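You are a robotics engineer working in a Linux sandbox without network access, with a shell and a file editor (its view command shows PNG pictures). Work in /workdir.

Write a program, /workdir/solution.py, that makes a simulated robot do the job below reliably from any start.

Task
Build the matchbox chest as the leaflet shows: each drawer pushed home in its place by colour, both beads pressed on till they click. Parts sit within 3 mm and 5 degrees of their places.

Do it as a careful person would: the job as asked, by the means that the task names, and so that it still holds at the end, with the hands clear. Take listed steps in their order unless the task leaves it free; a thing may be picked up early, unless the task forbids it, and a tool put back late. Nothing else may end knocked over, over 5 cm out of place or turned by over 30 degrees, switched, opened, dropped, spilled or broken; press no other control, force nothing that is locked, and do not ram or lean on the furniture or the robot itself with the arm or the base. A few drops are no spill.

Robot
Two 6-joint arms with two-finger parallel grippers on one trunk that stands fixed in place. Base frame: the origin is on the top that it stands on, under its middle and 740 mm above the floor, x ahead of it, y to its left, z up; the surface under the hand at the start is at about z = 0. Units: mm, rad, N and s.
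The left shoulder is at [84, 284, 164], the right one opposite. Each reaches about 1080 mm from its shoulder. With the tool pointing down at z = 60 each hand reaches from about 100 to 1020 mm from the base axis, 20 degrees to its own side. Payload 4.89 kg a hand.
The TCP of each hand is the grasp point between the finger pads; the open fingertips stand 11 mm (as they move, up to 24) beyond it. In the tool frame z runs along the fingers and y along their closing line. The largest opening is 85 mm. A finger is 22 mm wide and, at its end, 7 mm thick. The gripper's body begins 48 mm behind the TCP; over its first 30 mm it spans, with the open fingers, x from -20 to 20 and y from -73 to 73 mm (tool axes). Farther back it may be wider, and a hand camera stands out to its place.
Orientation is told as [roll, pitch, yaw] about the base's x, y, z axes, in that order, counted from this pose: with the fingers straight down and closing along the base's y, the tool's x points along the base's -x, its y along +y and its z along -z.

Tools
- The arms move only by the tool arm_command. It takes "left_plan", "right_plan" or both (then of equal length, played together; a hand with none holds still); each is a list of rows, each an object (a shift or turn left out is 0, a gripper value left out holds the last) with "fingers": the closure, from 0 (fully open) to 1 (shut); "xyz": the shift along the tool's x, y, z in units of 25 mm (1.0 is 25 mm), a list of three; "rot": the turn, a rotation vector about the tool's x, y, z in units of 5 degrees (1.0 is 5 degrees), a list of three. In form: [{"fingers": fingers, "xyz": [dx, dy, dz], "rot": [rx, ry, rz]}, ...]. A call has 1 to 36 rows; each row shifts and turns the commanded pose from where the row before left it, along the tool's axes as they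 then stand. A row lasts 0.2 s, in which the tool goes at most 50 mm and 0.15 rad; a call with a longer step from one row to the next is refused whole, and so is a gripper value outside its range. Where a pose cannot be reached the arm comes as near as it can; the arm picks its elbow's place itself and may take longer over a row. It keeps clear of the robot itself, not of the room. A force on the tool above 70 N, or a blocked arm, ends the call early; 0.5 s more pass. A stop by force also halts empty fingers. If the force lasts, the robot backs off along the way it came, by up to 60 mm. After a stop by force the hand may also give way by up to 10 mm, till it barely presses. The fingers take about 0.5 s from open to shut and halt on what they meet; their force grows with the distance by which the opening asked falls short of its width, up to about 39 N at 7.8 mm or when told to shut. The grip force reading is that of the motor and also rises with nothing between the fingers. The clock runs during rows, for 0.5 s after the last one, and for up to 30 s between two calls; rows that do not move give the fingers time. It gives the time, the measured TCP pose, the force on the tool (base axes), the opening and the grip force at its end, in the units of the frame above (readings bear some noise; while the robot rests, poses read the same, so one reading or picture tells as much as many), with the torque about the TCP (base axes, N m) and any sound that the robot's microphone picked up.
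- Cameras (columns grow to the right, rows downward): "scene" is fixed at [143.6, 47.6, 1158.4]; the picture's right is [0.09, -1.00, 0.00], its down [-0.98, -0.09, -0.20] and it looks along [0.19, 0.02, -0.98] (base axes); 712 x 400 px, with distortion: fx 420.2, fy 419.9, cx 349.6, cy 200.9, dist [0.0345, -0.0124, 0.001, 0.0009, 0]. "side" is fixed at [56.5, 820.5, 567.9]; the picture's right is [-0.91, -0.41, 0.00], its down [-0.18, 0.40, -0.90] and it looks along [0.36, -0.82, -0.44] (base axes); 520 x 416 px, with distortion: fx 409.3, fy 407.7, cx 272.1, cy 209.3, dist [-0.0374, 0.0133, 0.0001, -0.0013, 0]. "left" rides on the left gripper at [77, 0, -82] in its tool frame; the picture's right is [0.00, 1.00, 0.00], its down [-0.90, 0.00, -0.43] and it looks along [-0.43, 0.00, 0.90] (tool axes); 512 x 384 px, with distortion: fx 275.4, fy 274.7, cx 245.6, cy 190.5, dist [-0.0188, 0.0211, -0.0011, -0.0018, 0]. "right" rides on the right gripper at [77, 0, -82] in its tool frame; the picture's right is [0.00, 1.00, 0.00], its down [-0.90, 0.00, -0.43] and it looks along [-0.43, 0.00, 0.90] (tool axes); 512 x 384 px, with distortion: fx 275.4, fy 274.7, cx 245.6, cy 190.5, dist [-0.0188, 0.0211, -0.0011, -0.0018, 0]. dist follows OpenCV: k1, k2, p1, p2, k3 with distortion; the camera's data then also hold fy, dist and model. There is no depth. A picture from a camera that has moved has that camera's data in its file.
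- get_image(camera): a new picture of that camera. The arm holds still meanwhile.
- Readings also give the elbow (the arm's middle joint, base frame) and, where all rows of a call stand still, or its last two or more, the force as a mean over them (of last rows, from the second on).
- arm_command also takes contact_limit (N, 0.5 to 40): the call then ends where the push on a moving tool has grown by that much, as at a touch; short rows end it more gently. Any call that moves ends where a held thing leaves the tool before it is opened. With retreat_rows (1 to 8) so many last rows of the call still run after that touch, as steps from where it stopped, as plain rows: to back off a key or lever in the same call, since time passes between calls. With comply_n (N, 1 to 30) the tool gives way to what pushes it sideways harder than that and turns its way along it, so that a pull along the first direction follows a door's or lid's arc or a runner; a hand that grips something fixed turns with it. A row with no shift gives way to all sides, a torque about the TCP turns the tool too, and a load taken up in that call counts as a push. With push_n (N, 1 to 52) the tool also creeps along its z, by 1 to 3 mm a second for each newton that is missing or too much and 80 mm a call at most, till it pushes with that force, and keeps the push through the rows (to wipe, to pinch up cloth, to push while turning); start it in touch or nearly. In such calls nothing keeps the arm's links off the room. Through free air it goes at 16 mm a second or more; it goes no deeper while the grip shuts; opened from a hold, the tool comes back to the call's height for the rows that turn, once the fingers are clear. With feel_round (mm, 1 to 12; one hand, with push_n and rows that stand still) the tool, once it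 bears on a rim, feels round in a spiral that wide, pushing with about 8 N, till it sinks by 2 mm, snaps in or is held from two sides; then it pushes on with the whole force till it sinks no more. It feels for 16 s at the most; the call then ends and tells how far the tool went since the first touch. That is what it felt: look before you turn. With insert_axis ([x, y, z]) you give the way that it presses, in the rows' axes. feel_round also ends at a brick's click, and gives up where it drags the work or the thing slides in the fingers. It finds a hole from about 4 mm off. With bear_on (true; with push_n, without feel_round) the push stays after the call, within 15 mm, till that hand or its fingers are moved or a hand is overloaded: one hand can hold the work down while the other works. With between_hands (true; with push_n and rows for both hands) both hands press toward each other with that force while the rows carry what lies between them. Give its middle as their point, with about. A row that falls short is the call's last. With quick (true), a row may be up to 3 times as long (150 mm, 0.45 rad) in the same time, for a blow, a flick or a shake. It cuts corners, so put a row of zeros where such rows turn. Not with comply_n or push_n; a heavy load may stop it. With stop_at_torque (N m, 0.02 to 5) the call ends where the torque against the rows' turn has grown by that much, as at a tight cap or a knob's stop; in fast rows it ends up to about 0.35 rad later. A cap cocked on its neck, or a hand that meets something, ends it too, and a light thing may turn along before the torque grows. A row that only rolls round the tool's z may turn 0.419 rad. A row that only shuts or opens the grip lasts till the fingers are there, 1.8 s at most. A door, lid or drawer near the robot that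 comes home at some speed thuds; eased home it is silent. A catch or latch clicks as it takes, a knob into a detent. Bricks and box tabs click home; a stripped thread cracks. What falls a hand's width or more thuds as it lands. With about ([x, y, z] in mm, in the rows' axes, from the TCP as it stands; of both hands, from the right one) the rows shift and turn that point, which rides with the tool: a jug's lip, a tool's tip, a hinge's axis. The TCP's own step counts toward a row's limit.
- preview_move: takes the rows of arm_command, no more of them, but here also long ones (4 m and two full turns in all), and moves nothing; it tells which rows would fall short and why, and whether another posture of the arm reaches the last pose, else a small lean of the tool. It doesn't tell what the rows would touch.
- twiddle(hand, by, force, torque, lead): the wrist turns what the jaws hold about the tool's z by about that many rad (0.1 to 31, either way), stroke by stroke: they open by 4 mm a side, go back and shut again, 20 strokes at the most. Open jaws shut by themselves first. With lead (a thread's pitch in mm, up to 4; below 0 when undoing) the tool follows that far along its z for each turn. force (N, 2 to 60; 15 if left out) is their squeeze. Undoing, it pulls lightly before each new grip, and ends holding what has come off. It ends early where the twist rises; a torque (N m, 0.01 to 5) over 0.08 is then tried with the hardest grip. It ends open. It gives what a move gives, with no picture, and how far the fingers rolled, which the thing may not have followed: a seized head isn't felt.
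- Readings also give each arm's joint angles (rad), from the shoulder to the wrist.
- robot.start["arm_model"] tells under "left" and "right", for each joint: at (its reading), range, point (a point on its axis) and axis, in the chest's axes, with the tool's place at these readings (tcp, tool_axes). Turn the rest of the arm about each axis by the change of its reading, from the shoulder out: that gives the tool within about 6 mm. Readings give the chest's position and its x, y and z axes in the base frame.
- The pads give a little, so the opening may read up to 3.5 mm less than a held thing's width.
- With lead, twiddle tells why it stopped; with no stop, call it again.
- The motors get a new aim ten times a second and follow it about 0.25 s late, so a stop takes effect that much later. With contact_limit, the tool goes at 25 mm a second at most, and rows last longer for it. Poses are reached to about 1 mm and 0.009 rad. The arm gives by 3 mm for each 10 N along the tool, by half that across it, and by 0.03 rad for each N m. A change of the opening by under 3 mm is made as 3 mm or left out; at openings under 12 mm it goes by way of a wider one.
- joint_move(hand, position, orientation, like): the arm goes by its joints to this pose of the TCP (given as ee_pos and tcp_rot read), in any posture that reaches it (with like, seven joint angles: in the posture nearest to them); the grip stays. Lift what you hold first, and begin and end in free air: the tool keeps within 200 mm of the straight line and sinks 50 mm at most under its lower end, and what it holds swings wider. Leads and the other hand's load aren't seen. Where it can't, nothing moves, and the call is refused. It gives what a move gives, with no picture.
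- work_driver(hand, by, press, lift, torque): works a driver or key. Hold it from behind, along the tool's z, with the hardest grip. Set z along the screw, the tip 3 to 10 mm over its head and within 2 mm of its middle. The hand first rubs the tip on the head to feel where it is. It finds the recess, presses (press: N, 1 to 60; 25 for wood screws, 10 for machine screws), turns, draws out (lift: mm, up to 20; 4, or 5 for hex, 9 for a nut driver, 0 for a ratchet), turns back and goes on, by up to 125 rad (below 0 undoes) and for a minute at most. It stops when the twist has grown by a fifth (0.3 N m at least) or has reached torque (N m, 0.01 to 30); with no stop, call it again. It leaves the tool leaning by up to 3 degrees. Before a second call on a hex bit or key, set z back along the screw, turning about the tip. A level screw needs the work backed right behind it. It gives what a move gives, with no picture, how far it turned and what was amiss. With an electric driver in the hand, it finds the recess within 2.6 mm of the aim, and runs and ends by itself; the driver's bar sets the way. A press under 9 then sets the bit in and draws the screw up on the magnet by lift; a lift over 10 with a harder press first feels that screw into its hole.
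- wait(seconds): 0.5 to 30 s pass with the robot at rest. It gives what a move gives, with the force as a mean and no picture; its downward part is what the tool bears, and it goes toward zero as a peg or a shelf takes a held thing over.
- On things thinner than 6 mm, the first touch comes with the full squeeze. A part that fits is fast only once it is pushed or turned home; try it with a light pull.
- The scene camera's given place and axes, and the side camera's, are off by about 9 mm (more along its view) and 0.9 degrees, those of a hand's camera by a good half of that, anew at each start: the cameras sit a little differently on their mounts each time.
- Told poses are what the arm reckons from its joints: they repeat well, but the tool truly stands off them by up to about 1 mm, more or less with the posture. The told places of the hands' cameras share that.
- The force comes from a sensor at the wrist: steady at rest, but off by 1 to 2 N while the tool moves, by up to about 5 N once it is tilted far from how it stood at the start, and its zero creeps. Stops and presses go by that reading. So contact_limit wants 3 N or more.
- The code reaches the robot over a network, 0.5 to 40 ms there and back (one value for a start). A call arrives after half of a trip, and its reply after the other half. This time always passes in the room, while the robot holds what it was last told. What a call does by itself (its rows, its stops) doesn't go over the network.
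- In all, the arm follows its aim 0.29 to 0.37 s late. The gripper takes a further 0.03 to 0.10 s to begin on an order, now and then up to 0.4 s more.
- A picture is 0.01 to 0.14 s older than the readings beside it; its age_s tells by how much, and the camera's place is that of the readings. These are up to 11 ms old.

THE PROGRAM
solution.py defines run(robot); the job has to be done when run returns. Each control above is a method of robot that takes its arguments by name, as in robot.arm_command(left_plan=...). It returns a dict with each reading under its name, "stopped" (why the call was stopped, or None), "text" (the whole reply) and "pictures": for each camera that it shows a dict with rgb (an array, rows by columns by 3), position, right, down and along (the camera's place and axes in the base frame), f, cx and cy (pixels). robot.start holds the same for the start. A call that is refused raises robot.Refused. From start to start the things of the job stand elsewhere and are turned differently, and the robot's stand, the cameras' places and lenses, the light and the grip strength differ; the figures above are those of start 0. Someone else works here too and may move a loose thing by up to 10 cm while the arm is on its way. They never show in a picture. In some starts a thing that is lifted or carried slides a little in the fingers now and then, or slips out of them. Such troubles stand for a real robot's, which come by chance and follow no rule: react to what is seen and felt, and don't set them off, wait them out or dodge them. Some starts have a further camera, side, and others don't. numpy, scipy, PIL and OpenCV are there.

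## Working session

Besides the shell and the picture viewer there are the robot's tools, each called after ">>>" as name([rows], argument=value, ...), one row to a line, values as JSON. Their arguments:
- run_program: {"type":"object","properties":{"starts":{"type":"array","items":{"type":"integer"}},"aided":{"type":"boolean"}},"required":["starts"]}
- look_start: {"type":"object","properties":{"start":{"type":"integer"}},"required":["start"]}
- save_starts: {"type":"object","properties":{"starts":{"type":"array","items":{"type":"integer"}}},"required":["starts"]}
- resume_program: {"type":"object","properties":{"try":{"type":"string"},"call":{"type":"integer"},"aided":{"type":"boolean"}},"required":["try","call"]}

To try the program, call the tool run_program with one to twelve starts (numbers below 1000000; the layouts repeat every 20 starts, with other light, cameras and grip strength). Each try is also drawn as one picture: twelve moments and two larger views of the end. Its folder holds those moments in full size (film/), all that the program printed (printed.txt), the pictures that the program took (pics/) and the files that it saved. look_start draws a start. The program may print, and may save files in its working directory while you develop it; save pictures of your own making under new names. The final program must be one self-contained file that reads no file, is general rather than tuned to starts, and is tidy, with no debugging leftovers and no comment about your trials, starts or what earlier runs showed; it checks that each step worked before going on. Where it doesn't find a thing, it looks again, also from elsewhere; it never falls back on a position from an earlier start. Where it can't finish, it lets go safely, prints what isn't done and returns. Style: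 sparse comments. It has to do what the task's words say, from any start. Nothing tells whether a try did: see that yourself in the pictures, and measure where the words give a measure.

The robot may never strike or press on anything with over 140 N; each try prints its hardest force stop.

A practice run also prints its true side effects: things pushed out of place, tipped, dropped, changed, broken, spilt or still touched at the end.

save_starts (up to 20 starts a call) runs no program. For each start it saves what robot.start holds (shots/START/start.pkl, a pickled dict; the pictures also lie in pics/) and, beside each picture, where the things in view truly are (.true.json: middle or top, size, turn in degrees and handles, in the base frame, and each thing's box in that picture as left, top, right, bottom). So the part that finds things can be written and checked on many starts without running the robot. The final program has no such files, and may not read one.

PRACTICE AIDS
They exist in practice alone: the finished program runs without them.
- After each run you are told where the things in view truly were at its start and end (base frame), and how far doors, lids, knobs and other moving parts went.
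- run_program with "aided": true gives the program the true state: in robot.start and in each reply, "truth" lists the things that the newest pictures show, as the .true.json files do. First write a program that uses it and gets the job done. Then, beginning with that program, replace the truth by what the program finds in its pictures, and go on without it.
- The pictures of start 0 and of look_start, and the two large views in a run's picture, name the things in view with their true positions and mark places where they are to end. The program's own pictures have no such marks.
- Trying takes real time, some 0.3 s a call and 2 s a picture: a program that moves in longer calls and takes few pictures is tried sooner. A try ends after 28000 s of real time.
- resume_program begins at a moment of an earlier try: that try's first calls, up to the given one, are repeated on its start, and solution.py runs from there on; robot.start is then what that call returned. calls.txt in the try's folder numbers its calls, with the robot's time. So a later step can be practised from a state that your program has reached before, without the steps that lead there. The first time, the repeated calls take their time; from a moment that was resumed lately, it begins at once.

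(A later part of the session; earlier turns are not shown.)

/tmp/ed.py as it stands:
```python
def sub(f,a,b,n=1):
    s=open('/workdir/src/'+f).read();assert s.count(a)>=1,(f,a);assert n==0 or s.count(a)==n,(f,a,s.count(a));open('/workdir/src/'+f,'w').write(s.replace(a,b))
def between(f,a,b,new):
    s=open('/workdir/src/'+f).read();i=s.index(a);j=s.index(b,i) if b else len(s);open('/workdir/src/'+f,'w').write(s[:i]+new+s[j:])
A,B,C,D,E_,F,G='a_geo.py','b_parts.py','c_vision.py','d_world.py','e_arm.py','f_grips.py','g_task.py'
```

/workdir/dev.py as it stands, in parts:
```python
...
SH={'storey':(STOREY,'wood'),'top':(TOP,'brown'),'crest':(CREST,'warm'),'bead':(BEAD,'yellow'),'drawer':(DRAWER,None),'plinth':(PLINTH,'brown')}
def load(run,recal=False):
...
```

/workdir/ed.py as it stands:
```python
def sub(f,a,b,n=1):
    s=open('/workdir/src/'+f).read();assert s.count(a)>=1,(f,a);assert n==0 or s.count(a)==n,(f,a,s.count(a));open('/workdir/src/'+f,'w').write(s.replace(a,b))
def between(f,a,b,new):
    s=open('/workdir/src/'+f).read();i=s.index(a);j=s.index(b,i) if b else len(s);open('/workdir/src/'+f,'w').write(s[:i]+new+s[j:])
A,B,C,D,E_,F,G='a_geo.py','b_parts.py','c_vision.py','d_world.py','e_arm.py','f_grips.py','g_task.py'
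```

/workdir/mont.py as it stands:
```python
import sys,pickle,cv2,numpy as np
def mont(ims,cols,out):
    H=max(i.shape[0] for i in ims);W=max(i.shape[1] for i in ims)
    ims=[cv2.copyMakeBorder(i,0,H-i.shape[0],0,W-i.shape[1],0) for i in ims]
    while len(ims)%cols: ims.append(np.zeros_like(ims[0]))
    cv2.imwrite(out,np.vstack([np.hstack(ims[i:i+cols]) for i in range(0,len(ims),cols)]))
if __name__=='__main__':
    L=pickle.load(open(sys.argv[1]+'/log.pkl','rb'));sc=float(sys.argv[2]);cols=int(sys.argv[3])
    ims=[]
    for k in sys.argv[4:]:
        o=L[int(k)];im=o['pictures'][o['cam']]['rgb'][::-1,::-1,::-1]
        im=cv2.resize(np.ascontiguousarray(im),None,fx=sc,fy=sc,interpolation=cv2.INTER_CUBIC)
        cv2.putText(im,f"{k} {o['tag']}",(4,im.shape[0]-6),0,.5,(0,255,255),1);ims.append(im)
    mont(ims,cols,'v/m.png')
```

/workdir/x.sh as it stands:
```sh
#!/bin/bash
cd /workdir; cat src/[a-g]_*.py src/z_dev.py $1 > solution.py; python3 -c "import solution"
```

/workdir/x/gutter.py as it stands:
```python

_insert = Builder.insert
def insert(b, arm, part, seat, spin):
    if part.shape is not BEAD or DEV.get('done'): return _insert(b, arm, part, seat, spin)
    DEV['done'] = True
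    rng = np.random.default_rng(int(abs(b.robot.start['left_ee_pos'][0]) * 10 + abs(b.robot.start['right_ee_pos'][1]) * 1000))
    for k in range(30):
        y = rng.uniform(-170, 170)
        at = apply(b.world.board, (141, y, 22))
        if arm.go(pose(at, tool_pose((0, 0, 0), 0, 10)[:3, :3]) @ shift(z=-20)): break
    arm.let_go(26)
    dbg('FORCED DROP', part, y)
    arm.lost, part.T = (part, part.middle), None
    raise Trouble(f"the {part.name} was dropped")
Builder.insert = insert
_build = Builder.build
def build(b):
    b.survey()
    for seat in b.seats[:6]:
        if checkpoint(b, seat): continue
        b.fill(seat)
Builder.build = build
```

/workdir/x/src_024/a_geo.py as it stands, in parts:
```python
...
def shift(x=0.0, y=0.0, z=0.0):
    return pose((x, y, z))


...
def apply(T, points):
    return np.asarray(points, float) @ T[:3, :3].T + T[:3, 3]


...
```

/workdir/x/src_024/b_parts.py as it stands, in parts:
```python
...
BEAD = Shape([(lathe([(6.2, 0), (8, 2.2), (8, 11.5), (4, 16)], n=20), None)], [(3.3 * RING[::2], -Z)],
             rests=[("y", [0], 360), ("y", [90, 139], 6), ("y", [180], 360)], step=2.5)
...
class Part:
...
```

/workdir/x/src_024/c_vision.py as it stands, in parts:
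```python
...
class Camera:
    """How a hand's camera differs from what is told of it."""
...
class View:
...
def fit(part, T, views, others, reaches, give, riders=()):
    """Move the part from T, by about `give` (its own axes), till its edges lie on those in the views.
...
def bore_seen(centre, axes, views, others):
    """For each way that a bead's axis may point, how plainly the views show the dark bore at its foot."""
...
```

```bash
cd /workdir; cat > t39.py <<'E'
from dev import *
cases=pickle.load(open('x/beads.pkl','rb'));out=[]
for k in cases:
    views=[]
    for o,corr,cast in k['views']:
        cam=Camera();cam.correction,cam.cast=corr,cast;p=dict(o['pic']);p['rgb']=cv2.imdecode(p['rgb'],1);views.append(View(p,cam,o['T'],o['opening']))
    others=[Part(n,SH[n.split()[-1]][0],c,T) for n,c,T in k['others']];part=Part('bead',BEAD,'yellow',k['T'])
    T,share=fit(part,shift(*part.middle-BEAD.middle),views,others,(7,3,1.5),(5,5,5,.01,.01,.01))
    centre,turns=apply(T,BEAD.middle),np.vstack(BEAD.rests[1:])
    votes=bore_seen(centre,turns[:,:3,2],views,others)
    tipped=shift(*centre)@turns[votes.argmax()]@shift(*-BEAD.middle)
    T2,s2=fit(part,tipped,views,others,(3,1.5),(3,3,3,.01,.01,.01));c2=apply(T2,BEAD.middle)
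    v2=bore_seen(c2,turns[:,:3,2],views,others)
    S=[fit(part,shift(*centre)@t@shift(*-BEAD.middle),views,others,(2,1),(3,3,3,.01,.01,.01))[1] for t in turns[:60:5]]
    s0=fit(part,T,views,others,(2,1),(3,3,3,.01,.01,.01))[1]
    out.append((k['t'],round(votes.max(),2),round(v2.max(),2),round(share,2),round(s2-share,2),round(max(S)-s0,2),np.argmax(S)*30,votes.argmax()*6,k['run'],k['p']))
for o in sorted(out):
    if o[0] or o[1]>.04 or o[2]>.08 or o[5]>-.02:print(*o)
print(np.percentile([o[5] for o in out if not o[0]],[0,50,90,100]),np.percentile([o[4] for o in out if not o[0]],[0,50,90,100]))
E
OMP_NUM_THREADS=1 python3 t39.py
```

```text
0 0.0 0.11 0.69 -0.18 -0.18 0 0 023_start28 71
0 0.0 0.11 0.81 -0.31 -0.29 180 0 024_start38 65
0 0.0 0.12 0.84 -0.39 -0.33 270 0 022_start22 83
0 0.0 0.13 0.82 -0.32 -0.29 270 0 024_start50 84
0 0.0 0.16 0.88 -0.32 -0.3 180 0 021_start17 154
0 0.0 0.18 0.77 -0.22 -0.22 0 0 023_start34 65
0 0.0 0.22 0.78 -0.27 -0.25 180 0 022_start22 72
0 0.0 0.23 0.77 -0.28 -0.23 180 0 024_start38 76
0 0.0 0.24 0.8 -0.26 -0.26 0 0 022_start24 65
0 0.0 0.24 0.81 -0.3 -0.29 90 0 024_start42 72
0 0.0 0.25 0.78 -0.25 -0.25 0 0 023_start37 82
0 0.0 0.25 0.88 -0.33 -0.32 180 0 023_start32 65
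0 0.0 0.26 0.85 -0.29 -0.25 180 0 023_start41 92
0 0.0 0.28 0.82 -0.29 -0.29 0 0 023_start34 76
0 0.0 0.29 0.83 -0.33 -0.27 90 0 024_start42 83
0 0.0 0.3 0.83 -0.26 -0.26 0 0 024_start40 65
0 0.0 0.31 0.84 -0.27 -0.27 0 0 024_start44 65
0 0.0 0.32 0.84 -0.3 -0.28 180 0 023_start37 68
0 0.0 0.33 0.76 -0.23 -0.23 0 0 023_start33 76
0 0.0 0.34 0.77 -0.27 -0.23 180 0 024_start51 79
0 0.0 0.35 0.76 -0.26 -0.21 90 0 023_start35 65
0 0.0 0.39 0.74 -0.31 -0.25 210 0 022_start20 83
0 0.0 0.4 0.77 -0.26 -0.25 270 0 021_start8 102
0 0.0 0.41 0.74 -0.21 -0.21 0 0 024_start48 65
0 0.0 0.41 0.78 -0.27 -0.27 0 0 023_start28 82
0 0.0 0.41 0.8 -0.28 -0.28 180 0 021_start15 81
0 0.01 0.23 0.85 -0.36 -0.28 0 336 021_start17 165
0 0.07 0.0 0.74 -0.35 -0.23 180 246 023_start38 118
0 0.07 0.0 0.82 -0.46 -0.28 180 642 024_start45 76
0 0.09 0.19 0.76 -0.41 -0.22 0 654 023_start31 99
0 0.1 0.0 0.83 -0.44 -0.25 90 624 023_start35 76
0 0.12 0.0 0.82 -0.46 -0.32 270 648 023_start39 79
0 0.12 0.01 0.76 -0.29 -0.22 0 198 021_start8 94
0 0.13 0.0 0.83 -0.47 -0.26 90 642 024_start46 76
0 0.14 0.0 0.74 -0.38 -0.21 270 642 022_start25 76
0 0.18 0.18 0.8 -0.25 -0.24 180 186 023_start30 75
0 0.21 0.17 0.59 0.04 0.05 90 84 024_start43 89
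0 0.24 0.07 0.83 -0.5 -0.28 180 648 021_start15 92
90 0.28 0.32 0.57 0.08 0.04 90 84 025_start43 27
90 0.36 0.39 0.67 -0.01 0.04 90 96 025_start43 35
90 0.5 0.49 0.61 -0.01 0.02 90 84 024_start43 95
90 0.56 0.57 0.68 0.02 0.06 90 96 025_start43 43
90 0.65 0.72 0.54 0.03 0.05 90 84 024_start43 167
90 0.67 0.67 0.56 0.05 0.05 90 90 024_start43 170
90 0.69 0.59 0.47 0.13 0.13 90 90 025_start43 19
90 0.7 0.69 0.55 0.16 0.19 60 72 022_start29 105
90 0.71 0.7 0.5 0.06 0.02 90 84 022_start29 115
90 0.78 0.67 0.47 0.17 0.15 120 138 023_start28 97
90 0.78 0.72 0.54 0.05 0.08 90 96 025_start43 3
90 0.79 0.81 0.49 0.12 0.13 90 90 024_start43 92
90 0.8 0.78 0.55 0.06 0.08 90 84 024_start43 161
90 0.81 0.8 0.51 0.05 0.05 90 84 024_start43 164
90 0.81 0.83 0.6 0.05 0.06 90 90 025_start43 11
90 0.81 1.19 0.53 0.22 0.27 60 72 022_start29 95
90 0.86 0.81 0.47 0.2 0.18 120 138 023_start28 101
90 0.9 0.87 0.44 0.2 0.19 120 138 023_start28 105
90 0.9 0.99 0.58 0.05 0.04 90 84 024_start43 98
90 0.91 0.86 0.44 0.25 0.2 120 138 023_start28 109
90 0.94 0.87 0.47 0.18 0.17 120 138 023_start28 176
90 0.98 0.8 0.48 0.13 0.18 330 312 024_start49 88
90 0.98 0.95 0.56 0.13 0.07 150 156 021_start7 186
90 1.0 1.0 0.48 0.17 0.11 150 138 023_start28 93
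90 1.0 1.0 0.54 0.1 0.09 0 0 022_start27 76
90 1.0 1.0 0.58 0.19 0.19 0 0 024_start47 83
90 1.0 1.0 0.59 0.08 0.08 0 0 024_start43 80
90 1.0 1.0 0.59 0.16 0.17 0 0 021_start7 155
90 1.0 1.0 0.64 0.09 0.09 0 0 023_start32 89
90 1.0 1.0 0.65 0.14 0.13 0 0 021_start3 81
90 1.0 1.0 0.66 -0.02 -0.02 270 270 021_start3 118
90 1.0 1.0 0.67 0.07 0.06 0 0 021_start3 103
90 1.0 1.0 0.7 0.12 0.12 0 0 022_start23 93
90 1.0 1.0 0.73 0.1 0.1 0 0 022_start29 186
90 1.01 1.0 0.58 0.01 0.04 0 18 021_start7 174
90 1.21 0.84 0.49 0.09 0.18 330 318 023_start28 181
90 1.5 1.64 0.51 0.04 0.13 330 318 022_start29 166
90 1.61 1.63 0.51 0.04 0.09 330 318 022_start29 156
90 1.67 1.66 0.54 0.04 0.07 330 318 022_start29 161
90 1.7 1.64 0.54 0.03 0.11 330 318 022_start29 171
90 1.71 1.67 0.52 0.01 0.09 330 312 022_start29 110
90 1.72 1.56 0.52 0.05 0.11 330 318 022_start29 146
90 1.76 1.75 0.51 0.03 0.11 330 312 022_start29 90
90 1.77 1.6 0.55 0.01 0.08 330 318 022_start29 181
90 1.78 1.66 0.52 0.06 0.09 330 318 022_start29 100
90 1.79 1.89 0.52 0.06 0.12 330 318 022_start29 151
90 1.8 1.68 0.55 0.05 0.07 330 318 022_start29 126
90 1.81 1.68 0.54 0.01 0.1 330 318 022_start29 176
90 1.83 1.72 0.52 0.08 0.11 330 318 022_start29 141
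90 1.84 1.72 0.52 0.08 0.11 330 318 022_start29 131
90 1.84 1.76 0.53 0.05 0.1 330 318 022_start29 136
90 1.97 1.91 0.53 0.04 0.09 330 312 024_start49 83
139 2.0 2.18 0.49 0.05 0.02 330 600 023_start32 75
139 2.0 3.1 0.46 0.12 0.03 240 570 023_start32 84
[-0.35 -0.26 -0.21  0.05] [-0.53 -0.3  -0.24  0.04]
```

```bash
cd /workdir; python3 - <<'E'
from ed import *
between(C,'''    if votes.max() < 0.45:''','''def plan_view''','''    if votes.max() > 0.12:
        tipped = shift(*centre) @ turns[votes.argmax()] @ shift(*-BEAD.middle)
        tipped, tipped_share = fit(part, tipped, views, others, (3, 1.5), (3, 3, 3, 0.01, 0.01, 0.01))
        if tipped_share + 0.2 * votes.max() > share - 0.06:
            return tipped, max(share, tipped_share)
    return T, share


''')
E
./x.sh x/gutter.py
```

```text
(no output)
```

>>> run_program(starts=[5,15,18,12,7,0])

```text
start 5: the program ran to its end; ended at 924 s after 590 calls; force stops 0; side effects: none; picture: runs/026_start5/film.png
truly, at the start (base frame, mm): chest storey middle [424.0, 175.0, 26.0], turned -90.0 degrees; matchbox drawer middle [434.0, -160.0, 22.0], turned 3.0 degrees; matchbox drawer middle [418.0, -263.0, 22.0], turned -30.0 degrees; chest storey middle [326.0, 175.0, 26.0], turned -90.0 degrees; matchbox drawer middle [371.0, -353.0, 22.0], turned 28.0 degrees; matchbox drawer middle [285.0, -159.0, 22.0], turned 60.0 degrees; chest storey middle [121.0, 89.0, 20.0], turned 16.0 degrees; matchbox drawer middle [281.0, -267.0, 22.0], turned 137.0 degrees; matchbox drawer middle [254.0, -428.0, 22.0], turned 131.0 degrees; chest top middle [352.0, 412.0, 15.0], turned 71.0 degrees; crest middle [234.0, 325.0, 33.0], turned -90.0 degrees; corner bead middle [179.0, -34.0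, 20.0], turned -166.0 degrees; corner bead middle [205.0, -129.0, 20.0], turned 118.0 degrees; chest kit leaflet middle [594.0, -18.0, 133.0], turned -91.0 degrees; windmill kit board middle [534.0, -20.0, 729.0], turned -90.0 degrees; chest plinth middle [339.0, -20.0, 68.0], turned -90.0 degrees
truly, at the end (base frame, mm): chest storey middle [339.0, -20.0, 65.0], turned -90.0 degrees; matchbox drawer middle [434.0, -160.0, 22.0], turned 3.0 degrees; matchbox drawer middle [418.0, -263.0, 22.0], turned -30.0 degrees; chest storey middle [339.0, -20.0, 38.0], turned -90.0 degrees; matchbox drawer middle [371.0, -353.0, 22.0], turned 28.0 degrees; matchbox drawer middle [285.0, -159.0, 22.0], turned 60.0 degrees; chest storey middle [339.0, -20.0, 92.0], turned -90.0 degrees; matchbox drawer middle [281.0, -267.0, 22.0], turned 137.0 degrees; matchbox drawer middle [254.0, -428.0, 22.0], turned 131.0 degrees; chest top middle [340.0, -20.0, 110.0], turned -90.0 degrees; crest middle [234.0, 325.0, 33.0], turned -90.0 degrees; corner bead middle [339.0, 38.0, 122.0], turned 134.0 degrees; corner bead middle [339.0, -77.0, 122.0], turned 78.0 degrees; beech block middle [234.0, -595.0, 14.0], turned -90.0 degrees; stain bottle middle [114.0, -582.0, 39.0], turned -90.0 degrees; burnisher middle [39.0, -582.0, 39.0], turned -90.0 degrees
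left bead: the bead was dropped
Not done: crest, blue drawer of storey 1, green drawer of storey 1, red drawer of storey 2, blue drawer of storey 2, green drawer of storey 3, red drawer of storey 3.

start 15: the program ran to its end; ended at 827 s after 627 calls; force stops 0; side effects: none; picture: runs/026_start15/film.png
truly, at the start (base frame, mm): chest storey middle [474.0, 75.0, 26.0], turned -90.0 degrees; matchbox drawer middle [473.0, -210.0, 22.0], turned -155.0 degrees; matchbox drawer middle [414.0, -349.0, 22.0], turned 169.0 degrees; chest storey middle [376.0, 75.0, 26.0], turned -90.0 degrees; matchbox drawer middle [439.0, -454.0, 22.0], turned -90.0 degrees; matchbox drawer middle [326.0, -257.0, 22.0], turned 13.0 degrees; chest storey middle [190.0, 220.0, 14.0], turned 89.0 degrees; matchbox drawer middle [280.0, -373.0, 22.0], turned -145.0 degrees; matchbox drawer middle [325.0, -493.0, 22.0], turned -141.0 degrees; chest top middle [378.0, 260.0, 17.0], turned -34.0 degrees; crest middle [284.0, 225.0, 33.0], turned -90.0 degrees; corner bead middle [229.0, -76.0, 20.0], turned 24.0 degrees; corner bead middle [197.0, -173.0, 8.0], turned 40.0 degrees; chest kit leaflet middle [643.0, -181.0, 133.0], turned -92.0 degrees; chest plinth middle [389.0, -120.0, 68.0], turned -90.0 degrees; chest kit board middle [374.0, -120.0, 11.0], turned -90.0 degrees
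truly, at the end (base frame, mm): chest storey middle [390.0, -120.0, 65.0], turned -90.0 degrees; matchbox drawer middle [473.0, -210.0, 22.0], turned -155.0 degrees; matchbox drawer middle [414.0, -349.0, 22.0], turned 169.0 degrees; chest storey middle [390.0, -120.0, 38.0], turned -90.0 degrees; matchbox drawer middle [439.0, -454.0, 22.0], turned -90.0 degrees; matchbox drawer middle [326.0, -257.0, 22.0], turned 13.0 degrees; chest storey middle [390.0, -120.0, 92.0], turned -90.0 degrees; matchbox drawer middle [280.0, -373.0, 22.0], turned -145.0 degrees; matchbox drawer middle [325.0, -493.0, 22.0], turned -141.0 degrees; chest top middle [390.0, -120.0, 110.0], turned -90.0 degrees; crest middle [284.0, 225.0, 33.0], turned -90.0 degrees; corner bead middle [389.0, -62.0, 122.0], turned -8.0 degrees; corner bead middle [389.0, -177.0, 122.0], turned -13.0 degrees; beech block middle [284.0, -695.0, 14.0], turned -90.0 degrees; stain bottle middle [164.0, -682.0, 39.0], turned -90.0 degrees; wax brush middle [169.0, -762.0, 45.0], turned -90.0 degrees
left bead: the bead was dropped
Not done: crest, blue drawer of storey 1, green drawer of storey 1, red drawer of storey 2, blue drawer of storey 2, green drawer of storey 3, red drawer of storey 3.

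start 18: the program ran to its end; ended at 1375 s after 831 calls; force stops 0; side effects: none; picture: runs/026_start18/film.png
truly, at the start (base frame, mm): chest storey middle [474.0, 75.0, 26.0], turned -90.0 degrees; matchbox drawer middle [481.0, -233.0, 22.0], turned 135.0 degrees; matchbox drawer middle [421.0, -385.0, 22.0], turned 80.0 degrees; chest storey middle [376.0, 75.0, 26.0], turned -90.0 degrees; matchbox drawer middle [446.0, -484.0, 22.0], turned -161.0 degrees; matchbox drawer middle [313.0, -253.0, 22.0], turned 134.0 degrees; chest storey middle [162.0, 20.0, 20.0], turned -33.0 degrees; matchbox drawer middle [314.0, -362.0, 22.0], turned -90.0 degrees; matchbox drawer middle [280.0, -463.0, 22.0], turned -156.0 degrees; chest top middle [397.0, 231.0, 17.0], turned -90.0 degrees; crest middle [284.0, 225.0, 33.0], turned -90.0 degrees; corner bead middle [203.0, -84.0, 8.0], turned 62.0 degrees; corner bead middle [165.0, -141.0, 8.0], turned -21.0 degrees; chest kit leaflet middle [646.0, -9.0, 133.0], turned -91.0 degrees; chest plinth middle [389.0, -120.0, 68.0], turned -90.0 degrees; chest kit board middle [374.0, -120.0, 11.0], turned -90.0 degrees
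truly, at the end (base frame, mm): chest storey middle [390.0, -120.0, 65.0], turned -90.0 degrees; matchbox drawer middle [481.0, -233.0, 22.0], turned 135.0 degrees; matchbox drawer middle [421.0, -385.0, 22.0], turned 80.0 degrees; chest storey middle [390.0, -120.0, 38.0], turned -90.0 degrees; matchbox drawer middle [446.0, -484.0, 22.0], turned -161.0 degrees; matchbox drawer middle [313.0, -253.0, 22.0], turned 134.0 degrees; chest storey middle [390.0, -120.0, 92.0], turned -90.0 degrees; matchbox drawer middle [314.0, -362.0, 22.0], turned -90.0 degrees; matchbox drawer middle [280.0, -463.0, 22.0], turned -156.0 degrees; chest top middle [390.0, -121.0, 110.0], turned -90.0 degrees; crest middle [284.0, 225.0, 33.0], turned -90.0 degrees; corner bead middle [389.0, -63.0, 122.0], turned 64.0 degrees; corner bead middle [389.0, -178.0, 122.0], turned 46.0 degrees; beech block middle [284.0, -695.0, 14.0], turned -90.0 degrees; stain bottle middle [164.0, -682.0, 39.0], turned -90.0 degrees; wax brush middle [169.0, -762.0, 45.0], turned -90.0 degrees
left bead: the bead was dropped
right bead: the bead doesn't go in
Not done: crest, blue drawer of storey 1, green drawer of storey 1, red drawer of storey 2, blue drawer of storey 2, green drawer of storey 3, red drawer of storey 3.

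start 12: the program ran to its end; ended at 1207 s after 882 calls; force stops 0; side effects: none; picture: runs/026_start12/film.png
truly, at the start (base frame, mm): chest storey middle [423.0, -27.0, 26.0], turned -91.0 degrees; matchbox drawer middle [390.0, -260.0, 22.0], turned 12.0 degrees; matchbox drawer middle [389.0, -362.0, 22.0], turned -90.0 degrees; chest storey middle [326.0, 75.0, 26.0], turned -90.0 degrees; matchbox drawer middle [425.0, -497.0, 22.0], turned 43.0 degrees; matchbox drawer middle [249.0, -245.0, 22.0], turned -127.0 degrees; chest storey middle [148.0, 117.0, 22.0], turned -133.0 degrees; matchbox drawer middle [269.0, -340.0, 22.0], turned 176.0 degrees; matchbox drawer middle [272.0, -529.0, 22.0], turned 89.0 degrees; chest top middle [342.0, 261.0, 17.0], turned -47.0 degrees; crest middle [234.0, 225.0, 33.0], turned -90.0 degrees; corner bead middle [142.0, -45.0, 9.0], turned -2.0 degrees; corner bead middle [130.0, -168.0, 8.0], turned 149.0 degrees; chest kit leaflet middle [589.0, -120.0, 133.0], turned -90.0 degrees; chest plinth middle [339.0, -120.0, 68.0], turned -90.0 degrees; chest kit board middle [324.0, -120.0, 11.0], turned -90.0 degrees
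truly, at the end (base frame, mm): chest storey middle [340.0, -121.0, 92.0], turned -90.0 degrees; matchbox drawer middle [390.0, -260.0, 22.0], turned 12.0 degrees; matchbox drawer middle [389.0, -362.0, 22.0], turned -90.0 degrees; chest storey middle [340.0, -120.0, 38.0], turned -90.0 degrees; matchbox drawer middle [425.0, -497.0, 22.0], turned 43.0 degrees; matchbox drawer middle [249.0, -245.0, 22.0], turned -127.0 degrees; chest storey middle [340.0, -120.0, 65.0], turned -90.0 degrees; matchbox drawer middle [269.0, -340.0, 22.0], turned 176.0 degrees; matchbox drawer middle [272.0, -529.0, 22.0], turned 89.0 degrees; chest top middle [340.0, -121.0, 110.0], turned -90.0 degrees; crest middle [234.0, 225.0, 33.0], turned -90.0 degrees; corner bead middle [339.0, -63.0, 122.0], turned -48.0 degrees; corner bead middle [339.0, -178.0, 122.0], turned 79.0 degrees; beech block middle [234.0, -695.0, 14.0], turned -90.0 degrees; stain bottle middle [114.0, -682.0, 39.0], turned -90.0 degrees; wax brush middle [119.0, -762.0, 45.0], turned -90.0 degrees
left bead: the bead was dropped
Not done: crest, blue drawer of storey 1, green drawer of storey 1, red drawer of storey 2, blue drawer of storey 2, green drawer of storey 3, red drawer of storey 3.

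start 7: the program ran to its end; ended at 2442 s after 1188 calls; force stops 0; side effects: none; picture: runs/026_start7/film.png
truly, at the start (base frame, mm): chest storey middle [474.0, 125.0, 26.0], turned -90.0 degrees; matchbox drawer middle [447.0, -238.0, 22.0], turned -96.0 degrees; matchbox drawer middle [439.0, -312.0, 22.0], turned -90.0 degrees; chest storey middle [386.0, 114.0, 26.0], turned 77.0 degrees; matchbox drawer middle [464.0, -423.0, 22.0], turned 88.0 degrees; matchbox drawer middle [314.0, -220.0, 22.0], turned -90.0 degrees; chest storey middle [218.0, 127.0, 25.0], turned -163.0 degrees; matchbox drawer middle [302.0, -312.0, 22.0], turned -149.0 degrees; matchbox drawer middle [301.0, -465.0, 22.0], turned -4.0 degrees; chest top middle [484.0, 308.0, 17.0], turned 124.0 degrees; crest middle [284.0, 275.0, 33.0], turned -90.0 degrees; corner bead middle [186.0, -139.0, 8.0], turned 90.0 degrees; corner bead middle [239.0, -197.0, 20.0], turned -44.0 degrees; chest kit leaflet middle [637.0, -58.0, 133.0], turned -90.0 degrees; chest plinth middle [389.0, -70.0, 68.0], turned -90.0 degrees; chest kit board middle [374.0, -70.0, 11.0], turned -90.0 degrees
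truly, at the end (base frame, mm): chest storey middle [389.0, -70.0, 92.0], turned -90.0 degrees; matchbox drawer middle [447.0, -238.0, 22.0], turned -96.0 degrees; matchbox drawer middle [439.0, -312.0, 22.0], turned -90.0 degrees; chest storey middle [389.0, -70.0, 65.0], turned -90.0 degrees; matchbox drawer middle [464.0, -423.0, 22.0], turned 88.0 degrees; matchbox drawer middle [314.0, -220.0, 22.0], turned -90.0 degrees; chest storey middle [389.0, -71.0, 38.0], turned -90.0 degrees; matchbox drawer middle [302.0, -312.0, 22.0], turned -149.0 degrees; matchbox drawer middle [301.0, -465.0, 22.0], turned -4.0 degrees; chest top middle [390.0, -71.0, 110.0], turned -90.0 degrees; crest middle [284.0, 275.0, 33.0], turned -90.0 degrees; corner bead middle [389.0, -13.0, 122.0], turned -134.0 degrees; corner bead middle [535.0, -232.0, 8.0], turned -67.0 degrees; beech block middle [284.0, -645.0, 14.0], turned -90.0 degrees; stain bottle middle [164.0, -632.0, 39.0], turned -90.0 degrees
storey 3: the storey slipped out of the fingers
left bead: the bead was dropped
Not done: right bead, crest, blue drawer of storey 1, green drawer of storey 1, red drawer of storey 2, blue drawer of storey 2, green drawer of storey 3, red drawer of storey 3.

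start 0: the program ran to its end; ended at 873 s after 562 calls; force stops 0; side effects: none; picture: runs/026_start0/film.png
truly, at the start (base frame, mm): chest storey middle [483.0, 49.0, 26.0], turned 107.0 degrees; matchbox drawer middle [464.0, -279.0, 22.0], turned -56.0 degrees; matchbox drawer middle [439.0, -362.0, 22.0], turned -90.0 degrees; chest storey middle [376.0, 75.0, 26.0], turned -90.0 degrees; matchbox drawer middle [390.0, -463.0, 22.0], turned -170.0 degrees; matchbox drawer middle [326.0, -284.0, 22.0], turned -147.0 degrees; chest storey middle [240.0, 102.0, 26.0], turned -75.0 degrees; matchbox drawer middle [314.0, -362.0, 22.0], turned -90.0 degrees; matchbox drawer middle [286.0, -448.0, 22.0], turned 144.0 degrees; chest top middle [462.0, 228.0, 17.0], turned -23.0 degrees; crest middle [284.0, 225.0, 33.0], turned -90.0 degrees; corner bead middle [254.0, -15.0, 20.0], turned -165.0 degrees; corner bead middle [195.0, -88.0, 8.0], turned -40.0 degrees; chest kit leaflet middle [642.0, -137.0, 133.0], turned -91.0 degrees; chest plinth middle [389.0, -120.0, 68.0], turned -90.0 degrees; chest kit board middle [374.0, -120.0, 11.0], turned -90.0 degrees
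truly, at the end (base frame, mm): chest storey middle [389.0, -121.0, 92.0], turned -90.0 degrees; matchbox drawer middle [464.0, -279.0, 22.0], turned -56.0 degrees; matchbox drawer middle [439.0, -362.0, 22.0], turned -90.0 degrees; chest storey middle [390.0, -121.0, 65.0], turned -90.0 degrees; matchbox drawer middle [390.0, -463.0, 22.0], turned -170.0 degrees; matchbox drawer middle [326.0, -284.0, 22.0], turned -147.0 degrees; chest storey middle [389.0, -120.0, 38.0], turned -90.0 degrees; matchbox drawer middle [314.0, -362.0, 22.0], turned -90.0 degrees; matchbox drawer middle [286.0, -448.0, 22.0], turned 144.0 degrees; chest top middle [389.0, -121.0, 110.0], turned -90.0 degrees; crest middle [284.0, 225.0, 33.0], turned -90.0 degrees; corner bead middle [389.0, -178.0, 122.0], turned -161.0 degrees; corner bead middle [389.0, -63.0, 122.0], turned -101.0 degrees; beech block middle [284.0, -695.0, 14.0], turned -90.0 degrees; stain bottle middle [164.0, -682.0, 39.0], turned -90.0 degrees; wax brush middle [169.0, -762.0, 45.0], turned -90.0 degrees
left bead: the bead was dropped
Not done: crest, blue drawer of storey 1, green drawer of storey 1, red drawer of storey 2, blue drawer of storey 2, green drawer of storey 3, red drawer of storey 3.
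```

```bash
cd /workdir; for s in 7 18; do echo "== $s"; grep -A400 "FORCED DROP" runs/026_start$s/dbg.txt | grep -E "FORCED|examined bead|shoved|TROUBLE|staging|plan |=====|found again|not gripped|press" | cut -c1-140 | head -75; done
```

```text
== 7
[337 459s p76] FORCED DROP bead [ 529.8 -121.7   35.4] y-90 t10 -51.31934021614396
[337 459s p76] TROUBLE the bead was dropped
[351 480s p80] found again bead [ 532.9 -124.7    8.1] y-90 t0
[367 513s p84] examined bead [ 186.7 -139.1    7.5] y-90 t90 0.79 4
[369 513s p84] plan right cost 9.2 30 [  0. -15.  -0.] [120.  75.   0.]
[400 567s p87] press 25 -0.5999999999999943 [-3.9 -0.9 23.8]
[411 576s p90] ===== 5 right bead
[421 597s p93] examined bead [ 532.9 -124.7    8.4] y-90 t0 0.7 3
[431 632s p93] shoved bead [ 532.9 -124.7    8.4] y-90 t0 [-0. -1. -0.] 0 0
[445 653s p97] found again bead [ 533.5 -160.1    8.5] y-90 t0
[455 677s p100] examined bead [ 533.1 -159.9    8.1] y-90 t0 0.75 3
[465 713s p100] shoved bead [ 533.1 -159.9    8.1] y-90 t0 [-0. -1. -0.] 75 0
[478 733s p104] found again bead [ 535.  -192.4    8.6] y-90 t0
[487 755s p107] examined bead [ 534.9 -192.3    7.6] y-90 t0 0.78 3
[497 791s p107] shoved bead [ 534.9 -192.3    7.6] y-90 t0 [-0. -1. -0.] -90 0
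[510 810s p111] found again bead [ 535.7 -231.9    8.1] y-90 t0
[519 832s p114] examined bead [ 535.5 -231.9    7.9] y-90 t0 0.76 3
[529 867s p114] shoved bead [ 535.5 -231.9    7.9] y-90 t0 [-0. -1. -0.] 0 20
[542 885s p118] found again bead [ 535.5 -232.2    8.1] y-90 t0
[551 907s p121] examined bead [ 535.6 -232.     8.4] y-90 t0 0.78 3
[561 942s p121] shoved bead [ 535.6 -232.     8.4] y-90 t0 [-0. -1. -0.] 0 20
[574 961s p125] found again bead [ 535.5 -231.8    8.2] y-90 t0
[583 983s p128] examined bead [ 535.5 -231.9    8.3] y-90 t0 0.71 3
[593 1020s p128] shoved bead [ 535.5 -231.9    8.3] y-90 t0 [-0. -1. -0.] 0 20
[606 1038s p132] found again bead [ 535.6 -231.9    7.8] y-90 t0
[616 1060s p135] examined bead [ 535.6 -232.2    8.3] y-90 t0 0.76 3
[626 1096s p135] shoved bead [ 535.6 -232.2    8.3] y-90 t0 [-0. -1. -0.] 0 20
[639 1119s p139] found again bead [ 535.7 -232.1    7.6] y-90 t0
[648 1140s p142] examined bead [ 535.3 -232.     8. ] y-90 t0 0.75 3
[658 1176s p142] shoved bead [ 535.3 -232.     8. ] y-90 t0 [-0. -1. -0.] 0 20
[671 1198s p146] found again bead [ 535.7 -232.     8.3] y-90 t0
[680 1218s p149] examined bead [ 535.4 -232.     8.1] y-90 t0 0.76 3
[690 1254s p149] shoved bead [ 535.4 -232.     8.1] y-90 t0 [-0. -1. -0.] 0 20
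[703 1276s p153] found again bead [ 535.4 -232.     8.6] y-90 t0
[712 1296s p156] examined bead [ 535.5 -232.     8.4] y-90 t0 0.79 3
[722 1332s p156] shoved bead [ 535.5 -232.     8.4] y-90 t0 [-0. -1. -0.] 0 20
[735 1353s p160] found again bead [ 535.5 -232.1    7.9] y-90 t0
[744 1373s p163] examined bead [ 535.5 -232.     7.8] y-90 t0 0.79 3
[754 1409s p163] shoved bead [ 535.5 -232.     7.8] y-90 t0 [-0. -1. -0.] 0 20
[767 1429s p167] found again bead [ 535.4 -232.1    8.4] y-90 t0
[776 1449s p170] examined bead [ 535.5 -232.1    8. ] y-90 t0 0.79 3
[786 1485s p170] shoved bead [ 535.5 -232.1    8. ] y-90 t0 [-0. -1. -0.] 0 20
[800 1506s p174] found again bead [ 535.6 -231.9    8.1] y-90 t0
[809 1527s p177] examined bead [ 535.4 -231.9    8.2] y-90 t0 0.79 3
[819 1564s p177] shoved bead [ 535.4 -231.9    8.2] y-90 t0 [-0. -1. -0.] 0 20
[832 1583s p181] found again bead [ 535.5 -232.     8.1] y-90 t0
[841 1605s p184] examined bead [ 535.4 -232.1    7.8] y-90 t0 0.81 3
[851 1642s p184] shoved bead [ 535.4 -232.1    7.8] y-90 t0 [-0. -1. -0.] 0 20
[864 1661s p188] found again bead [ 535.7 -231.8    7.6] y-90 t0
[873 1684s p191] examined bead [ 535.4 -231.9    7.8] y-90 t0 0.83 3
[883 1720s p191] shoved bead [ 535.4 -231.9    7.8] y-90 t0 [-0. -1. -0.] 0 20
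[896 1740s p195] found again bead [ 535.5 -232.     8. ] y-90 t0
[905 1762s p198] examined bead [ 535.6 -232.     8.2] y-90 t0 0.78 3
[915 1798s p198] shoved bead [ 535.6 -232.     8.2] y-90 t0 [-0. -1. -0.] 0 20
[929 1820s p202] found again bead [ 535.5 -231.9    8.1] y-90 t0
[938 1843s p205] examined bead [ 535.5 -232.     8.4] y-90 t0 0.79 3
[948 1879s p205] shoved bead [ 535.5 -232.     8.4] y-90 t0 [-0. -1. -0.] 0 20
[961 1896s p209] found again bead [ 535.5 -232.     7.8] y-90 t0
[970 1919s p212] examined bead [ 535.5 -231.9    8.3] y-90 t0 0.76 3
[980 1956s p212] shoved bead [ 535.5 -231.9    8.3] y-90 t0 [-0. -1. -0.] 0 20
[993 1974s p216] found again bead [ 535.6 -232.     8. ] y-90 t0
[1002 1996s p219] examined bead [ 535.4 -231.8    8.1] y-90 t0 0.76 3
[1012 2032s p219] shoved bead [ 535.4 -231.8    8.1] y-90 t0 [-0. -1. -0.] 0 20
[1025 2050s p223] found again bead [ 535.6 -232.     8.1] y-90 t0
[1034 2072s p226] examined bead [ 535.3 -232.     8. ] y-90 t0 0.8 3
[1044 2107s p226] shoved bead [ 535.3 -232.     8. ] y-90 t0 [-0. -1. -0.] 0 20
[1057 2126s p230] found again bead [ 535.6 -232.     8.3] y-90 t0
[1066 2147s p233] examined bead [ 535.4 -231.9    8. ] y-90 t0 0.79 3
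[1076 2182s p233] shoved bead [ 535.4 -231.9    8. ] y-90 t0 [-0. -1. -0.] 0 20
[1089 2205s p237] found again bead [ 535.6 -232.     8.2] y-90 t0
[1098 2226s p240] examined bead [ 535.2 -231.9    8.2] y-90 t0 0.77 3
[1108 2261s p240] shoved bead [ 535.2 -231.9    8.2] y-90 t0 [-0. -1. -0.] 0 20
[1121 2283s p244] found again bead [ 535.6 -232.1    7.9] y-90 t0
[1130 2303s p247] examined bead [ 535.3 -232.     8. ] y-90 t0 0.76 3
[1140 2339s p247] shoved bead [ 535.3 -232.     8. ] y-90 t0 [-0. -1. -0.] 0 20
== 18
[293 392s p69] FORCED DROP bead [ 528.6 -172.    34.9] y-90 t10 -52.64617788074548
[293 392s p69] TROUBLE the bead was dropped
[307 412s p73] found again bead [ 534.4 -170.8   11.6] y-90 t0
[320 444s p77] examined bead [203.  -84.1   8.4] y-90 t0 0.76 4
[322 444s p77] plan right cost 0.0 30 [ 0.  0. -0.] [-0. -0.  0.]
[357 489s p81] press 25 -0.9002328021539938 [-1.5 -1.1 24.8]
[368 498s p84] ===== 5 right bead
[377 514s p87] examined bead [ 534.6 -170.5    8.9] y-96 t139 0.72 3
[387 558s p87] shoved bead [ 534.6 -170.5    8.9] y-90 t0 [-0. -1. -0.] 0 0
[400 578s p91] found again bead [ 532.7 -188.5   10.9] y-90 t0
[409 597s p94] examined bead [ 532.9 -188.2    8.5] y-84 t90 0.7 3
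[419 625s p94] shoved bead [ 532.9 -188.2    8.5] y-90 t0 [-0. -1. -0.] 0 0
[433 646s p98] found again bead [ 532.1 -188.7   11.3] y-90 t0
[442 665s p101] examined bead [ 532.9 -188.2    8.3] y-84 t90 0.71 3
[452 694s p101] shoved bead [ 532.9 -188.2    8.3] y-90 t0 [-0. -1. -0.] 0 0
[465 714s p105] found again bead [ 532.9 -201.4   12.4] y-90 t0
[474 733s p108] examined bead [ 533.1 -200.7    8.5] y-84 t90 0.71 3
[484 762s p108] shoved bead [ 533.1 -200.7    8.5] y-90 t0 [-0. -1. -0.] 0 0
[497 778s p112] found again bead [ 532.6 -218.4    8.4] y-90 t0
[506 799s p115] examined bead [ 533.  -218.     8.6] y-84 t90 0.64 3
[516 828s p115] shoved bead [ 533.  -218.     8.6] y-90 t0 [-0. -1. -0.] 0 0
[529 845s p119] found again bead [ 532.8 -233.1    7.5] y-90 t0
[538 864s p122] examined bead [ 533.2 -232.4    8.4] y-90 t0 0.63 3
[548 898s p122] shoved bead [ 533.2 -232.4    8.4] y-90 t0 [-0. -1. -0.] 0 0
[561 916s p126] found again bead [ 532.5 -242.4    7.6] y-90 t0
[570 935s p129] examined bead [ 532.9 -242.     7.8] y-90 t90 0.62 3
[580 964s p129] shoved bead [ 532.9 -242.     7.8] y-90 t0 [-0. -1. -0.] 0 0
[593 982s p133] found again bead [ 531.6 -255.8    8. ] y-90 t0
[602 1000s p136] examined bead [ 531.8 -255.4    8.3] y-90 t0 0.61 3
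[612 1037s p136] shoved bead [ 531.8 -255.4    8.3] y-90 t0 [-0. -1. -0.] 30 0
[625 1054s p140] found again bead [ 531.4 -268.     9.2] y-90 t0
[637 1080s p144] examined bead [ 531.5 -267.6    8.7] y-90 t0 0.48 4
[647 1116s p144] shoved bead [ 531.5 -267.6    8.7] y-90 t0 [-0. -1. -0.] -45 0
[660 1136s p148] found again bead [ 531.7 -285.6    9.7] y-90 t0
[672 1158s p152] examined bead [ 531.2 -285.1    9.1] y-90 t0 0.57 4
[674 1158s p152] plan right cost 1.2 30 [-0.  0. -0.] [-0. -0.  0.]
[767 1279s p156] TROUBLE the bead doesn't go in
[789 1314s p160] examined bead [273.5  10.6  20.3] y-90 t90 0.68 4
[791 1314s p160] plan left cost 8.2 30 [ -0. -15.  -0.] [-30.  75.  -0.]
[818 1361s p162] press 25 -0.700000000000017 [-1.9  4.2 25.7]
```

```bash
cd /workdir; for s in 0 5 12 15; do echo "== $s"; grep -A400 "FORCED DROP" runs/026_start$s/dbg.txt | grep -E "FORCED|examined bead|shoved|TROUBLE|staging|plan |=====|not gripped" | cut -c1-120 | head -30; done
```

```text
== 0
[296 390s p69] FORCED DROP bead [ 528.7 -283.7   34.5] y-90 t10 -163.52663544906918
[296 390s p69] TROUBLE the bead was dropped
[325 453s p77] examined bead [194.9 -88.2   8. ] y-90 t0 0.77 4
[327 453s p77] plan right cost 0.0 30 [60. -0. -0.] [ 0. -0.  0.]
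[371 506s p84] ===== 5 right bead
[380 523s p87] examined bead [ 533.  -280.9    8.4] y-90 t0 0.68 3
[390 556s p87] shoved bead [ 533.  -280.9    8.4] y-90 t0 [-0. -1. -0.] 0 0
[412 598s p94] examined bead [ 533.7 -314.7    8. ] y-90 t0 0.69 3
[422 632s p94] shoved bead [ 533.7 -314.7    8. ] y-90 t0 [-0. -1. -0.] 0 0
[444 672s p101] examined bead [ 533.  -347.4    8.4] y-90 t0 0.69 3
[454 704s p101] shoved bead [ 533.  -347.4    8.4] y-90 t0 [-0. -1. -0.] 0 0
[479 745s p109] examined bead [ 532.6 -381.4    8.2] y-90 t0 0.75 4
[489 777s p109] shoved bead [ 532.6 -381.4    8.2] y-90 t0 [-0. -1. -0.] 0 0
[514 817s p117] examined bead [ 532.2 -416.1    8.3] y-90 t0 0.76 4
[516 817s p117] plan right cost 1.2 30 [ 0.  0. -0.] [ 0. -0.  0.]
== 5
[308 411s p69] FORCED DROP bead [ 478.9 -174.5   33.7] y-90 t10 -154.65278379444547
[308 411s p69] TROUBLE the bead was dropped
[336 466s p77] examined bead [178.7 -34.1  20.7] y-90 t0 0.79 4
[362 525s p85] examined bead [178.7 -34.2  20.7] y-90 t0 0.79 4
[364 525s p85] plan right cost 0.0 30 [60. -0. -0.] [ 0. -0.  0.]
[410 579s p92] ===== 5 right bead
[422 602s p96] examined bead [ 408.  -292.8   14. ] y-90 t0 0.13 4
[443 643s p103] examined bead [ 483.  -174.1    9. ] y-90 t0 0.67 3
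[453 680s p103] shoved bead [ 483.  -174.1    9. ] y-90 t0 [-0. -1. -0.] 0 0
[475 720s p110] examined bead [ 483.2 -208.1    8.7] y-90 t0 0.68 3
[485 756s p110] shoved bead [ 483.2 -208.1    8.7] y-90 t0 [-0. -1. -0.] 0 0
[507 793s p117] examined bead [ 483.  -242.5    8.9] y-90 t0 0.71 3
[517 826s p117] shoved bead [ 483.  -242.5    8.9] y-90 t0 [-0. -1. -0.] 0 0
[542 870s p125] examined bead [ 482.8 -276.4    9.1] y-90 t0 0.75 4
[544 870s p125] plan right cost 0.8 30 [ 0. -0. -0.] [ 0. -0.  0.]
== 12
[538 559s p86] FORCED DROP bead [ 479.9 -231.1   34.5] y-90 t10 -110.6685230402118
[538 559s p86] TROUBLE the bead was dropped
[567 610s p94] examined bead [262.5  39.9  21.2] y-84 t139 0.63 4
[571 618s p94] staging bead left [  6. -34.  -0.] [-0. 15.  0.] [257.  90.  20.] 0.0
[598 672s p99] examined bead [264.8  90.5  20.3] y-90 t90 0.68 4
[600 672s p99] plan left cost 8.2 30 [ -0. -15.   0.] [-120.   75.   -0.]
[657 756s p106] ===== 5 right bead
[668 779s p109] examined bead [ 481.9 -230.7    7.7] y-90 t0 0.64 3
[678 814s p109] shoved bead [ 481.9 -230.7    7.7] y-90 t0 [-0. -1. -0.] 0 0
[700 854s p116] examined bead [ 482.1 -264.5    8. ] y-90 t0 0.68 3
[710 888s p116] shoved bead [ 482.1 -264.5    8. ] y-90 t0 [-0. -1. -0.] 0 0
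[732 929s p123] examined bead [ 482.3 -299.     8. ] y-90 t0 0.7 3
[742 965s p123] shoved bead [ 482.3 -299.     8. ] y-90 t0 [-0. -1. -0.] 0 0
[764 1002s p130] examined bead [ 482.  -332.5    8.4] y-90 t0 0.64 3
[774 1035s p130] shoved bead [ 482.  -332.5    8.4] y-90 t0 [-0. -1. -0.] 0 0
[799 1078s p138] examined bead [ 482.  -366.8    8.2] y-90 t0 0.72 4
[809 1112s p138] shoved bead [ 482.  -366.8    8.2] y-90 t0 [-0. -1. -0.] 0 0
[834 1152s p146] examined bead [ 482.  -400.     8.3] y-90 t0 0.74 4
[836 1152s p146] plan right cost 1.2 30 [ 0. -0. -0.] [ 0. -0.  0.]
== 15
[399 456s p80] FORCED DROP bead [530.7  48.3  34.4] y-90 t10 167.90579807337394
[399 456s p80] TROUBLE the bead was dropped
[430 512s p88] examined bead [229.3 -75.8  20.6] y-90 t0 0.85 4
[432 512s p88] plan right cost 0.0 30 [30. -0. -0.] [-0. -0.  0.]
[476 561s p95] ===== 5 right bead
[487 584s p98] examined bead [543.6  26.7   8. ] y-48 t90 0.56 3
[497 611s p98] shoved bead [543.6  26.7   8. ] y-90 t0 [-0.  1. -0.] 0 0
[519 644s p105] examined bead [546.   39.8   8. ] y-72 t90 0.64 3
[529 674s p105] shoved bead [546.   39.8   8. ] y-90 t0 [-0.  1. -0.] 0 0
[551 707s p112] examined bead [544.8  50.8   8. ] y-72 t90 0.73 3
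[555 714s p112] staging bead left [-30.  30.   0.] [-150.   30.    0.] [454.  50.  12.] 1.0
[582 764s p117] examined bead [455.1  49.3  19.9] y162 t90 0.59 4
[584 764s p117] plan left cost 9.2 30 [-108.  -15.    0.] [-30.  75.  -0.]
```

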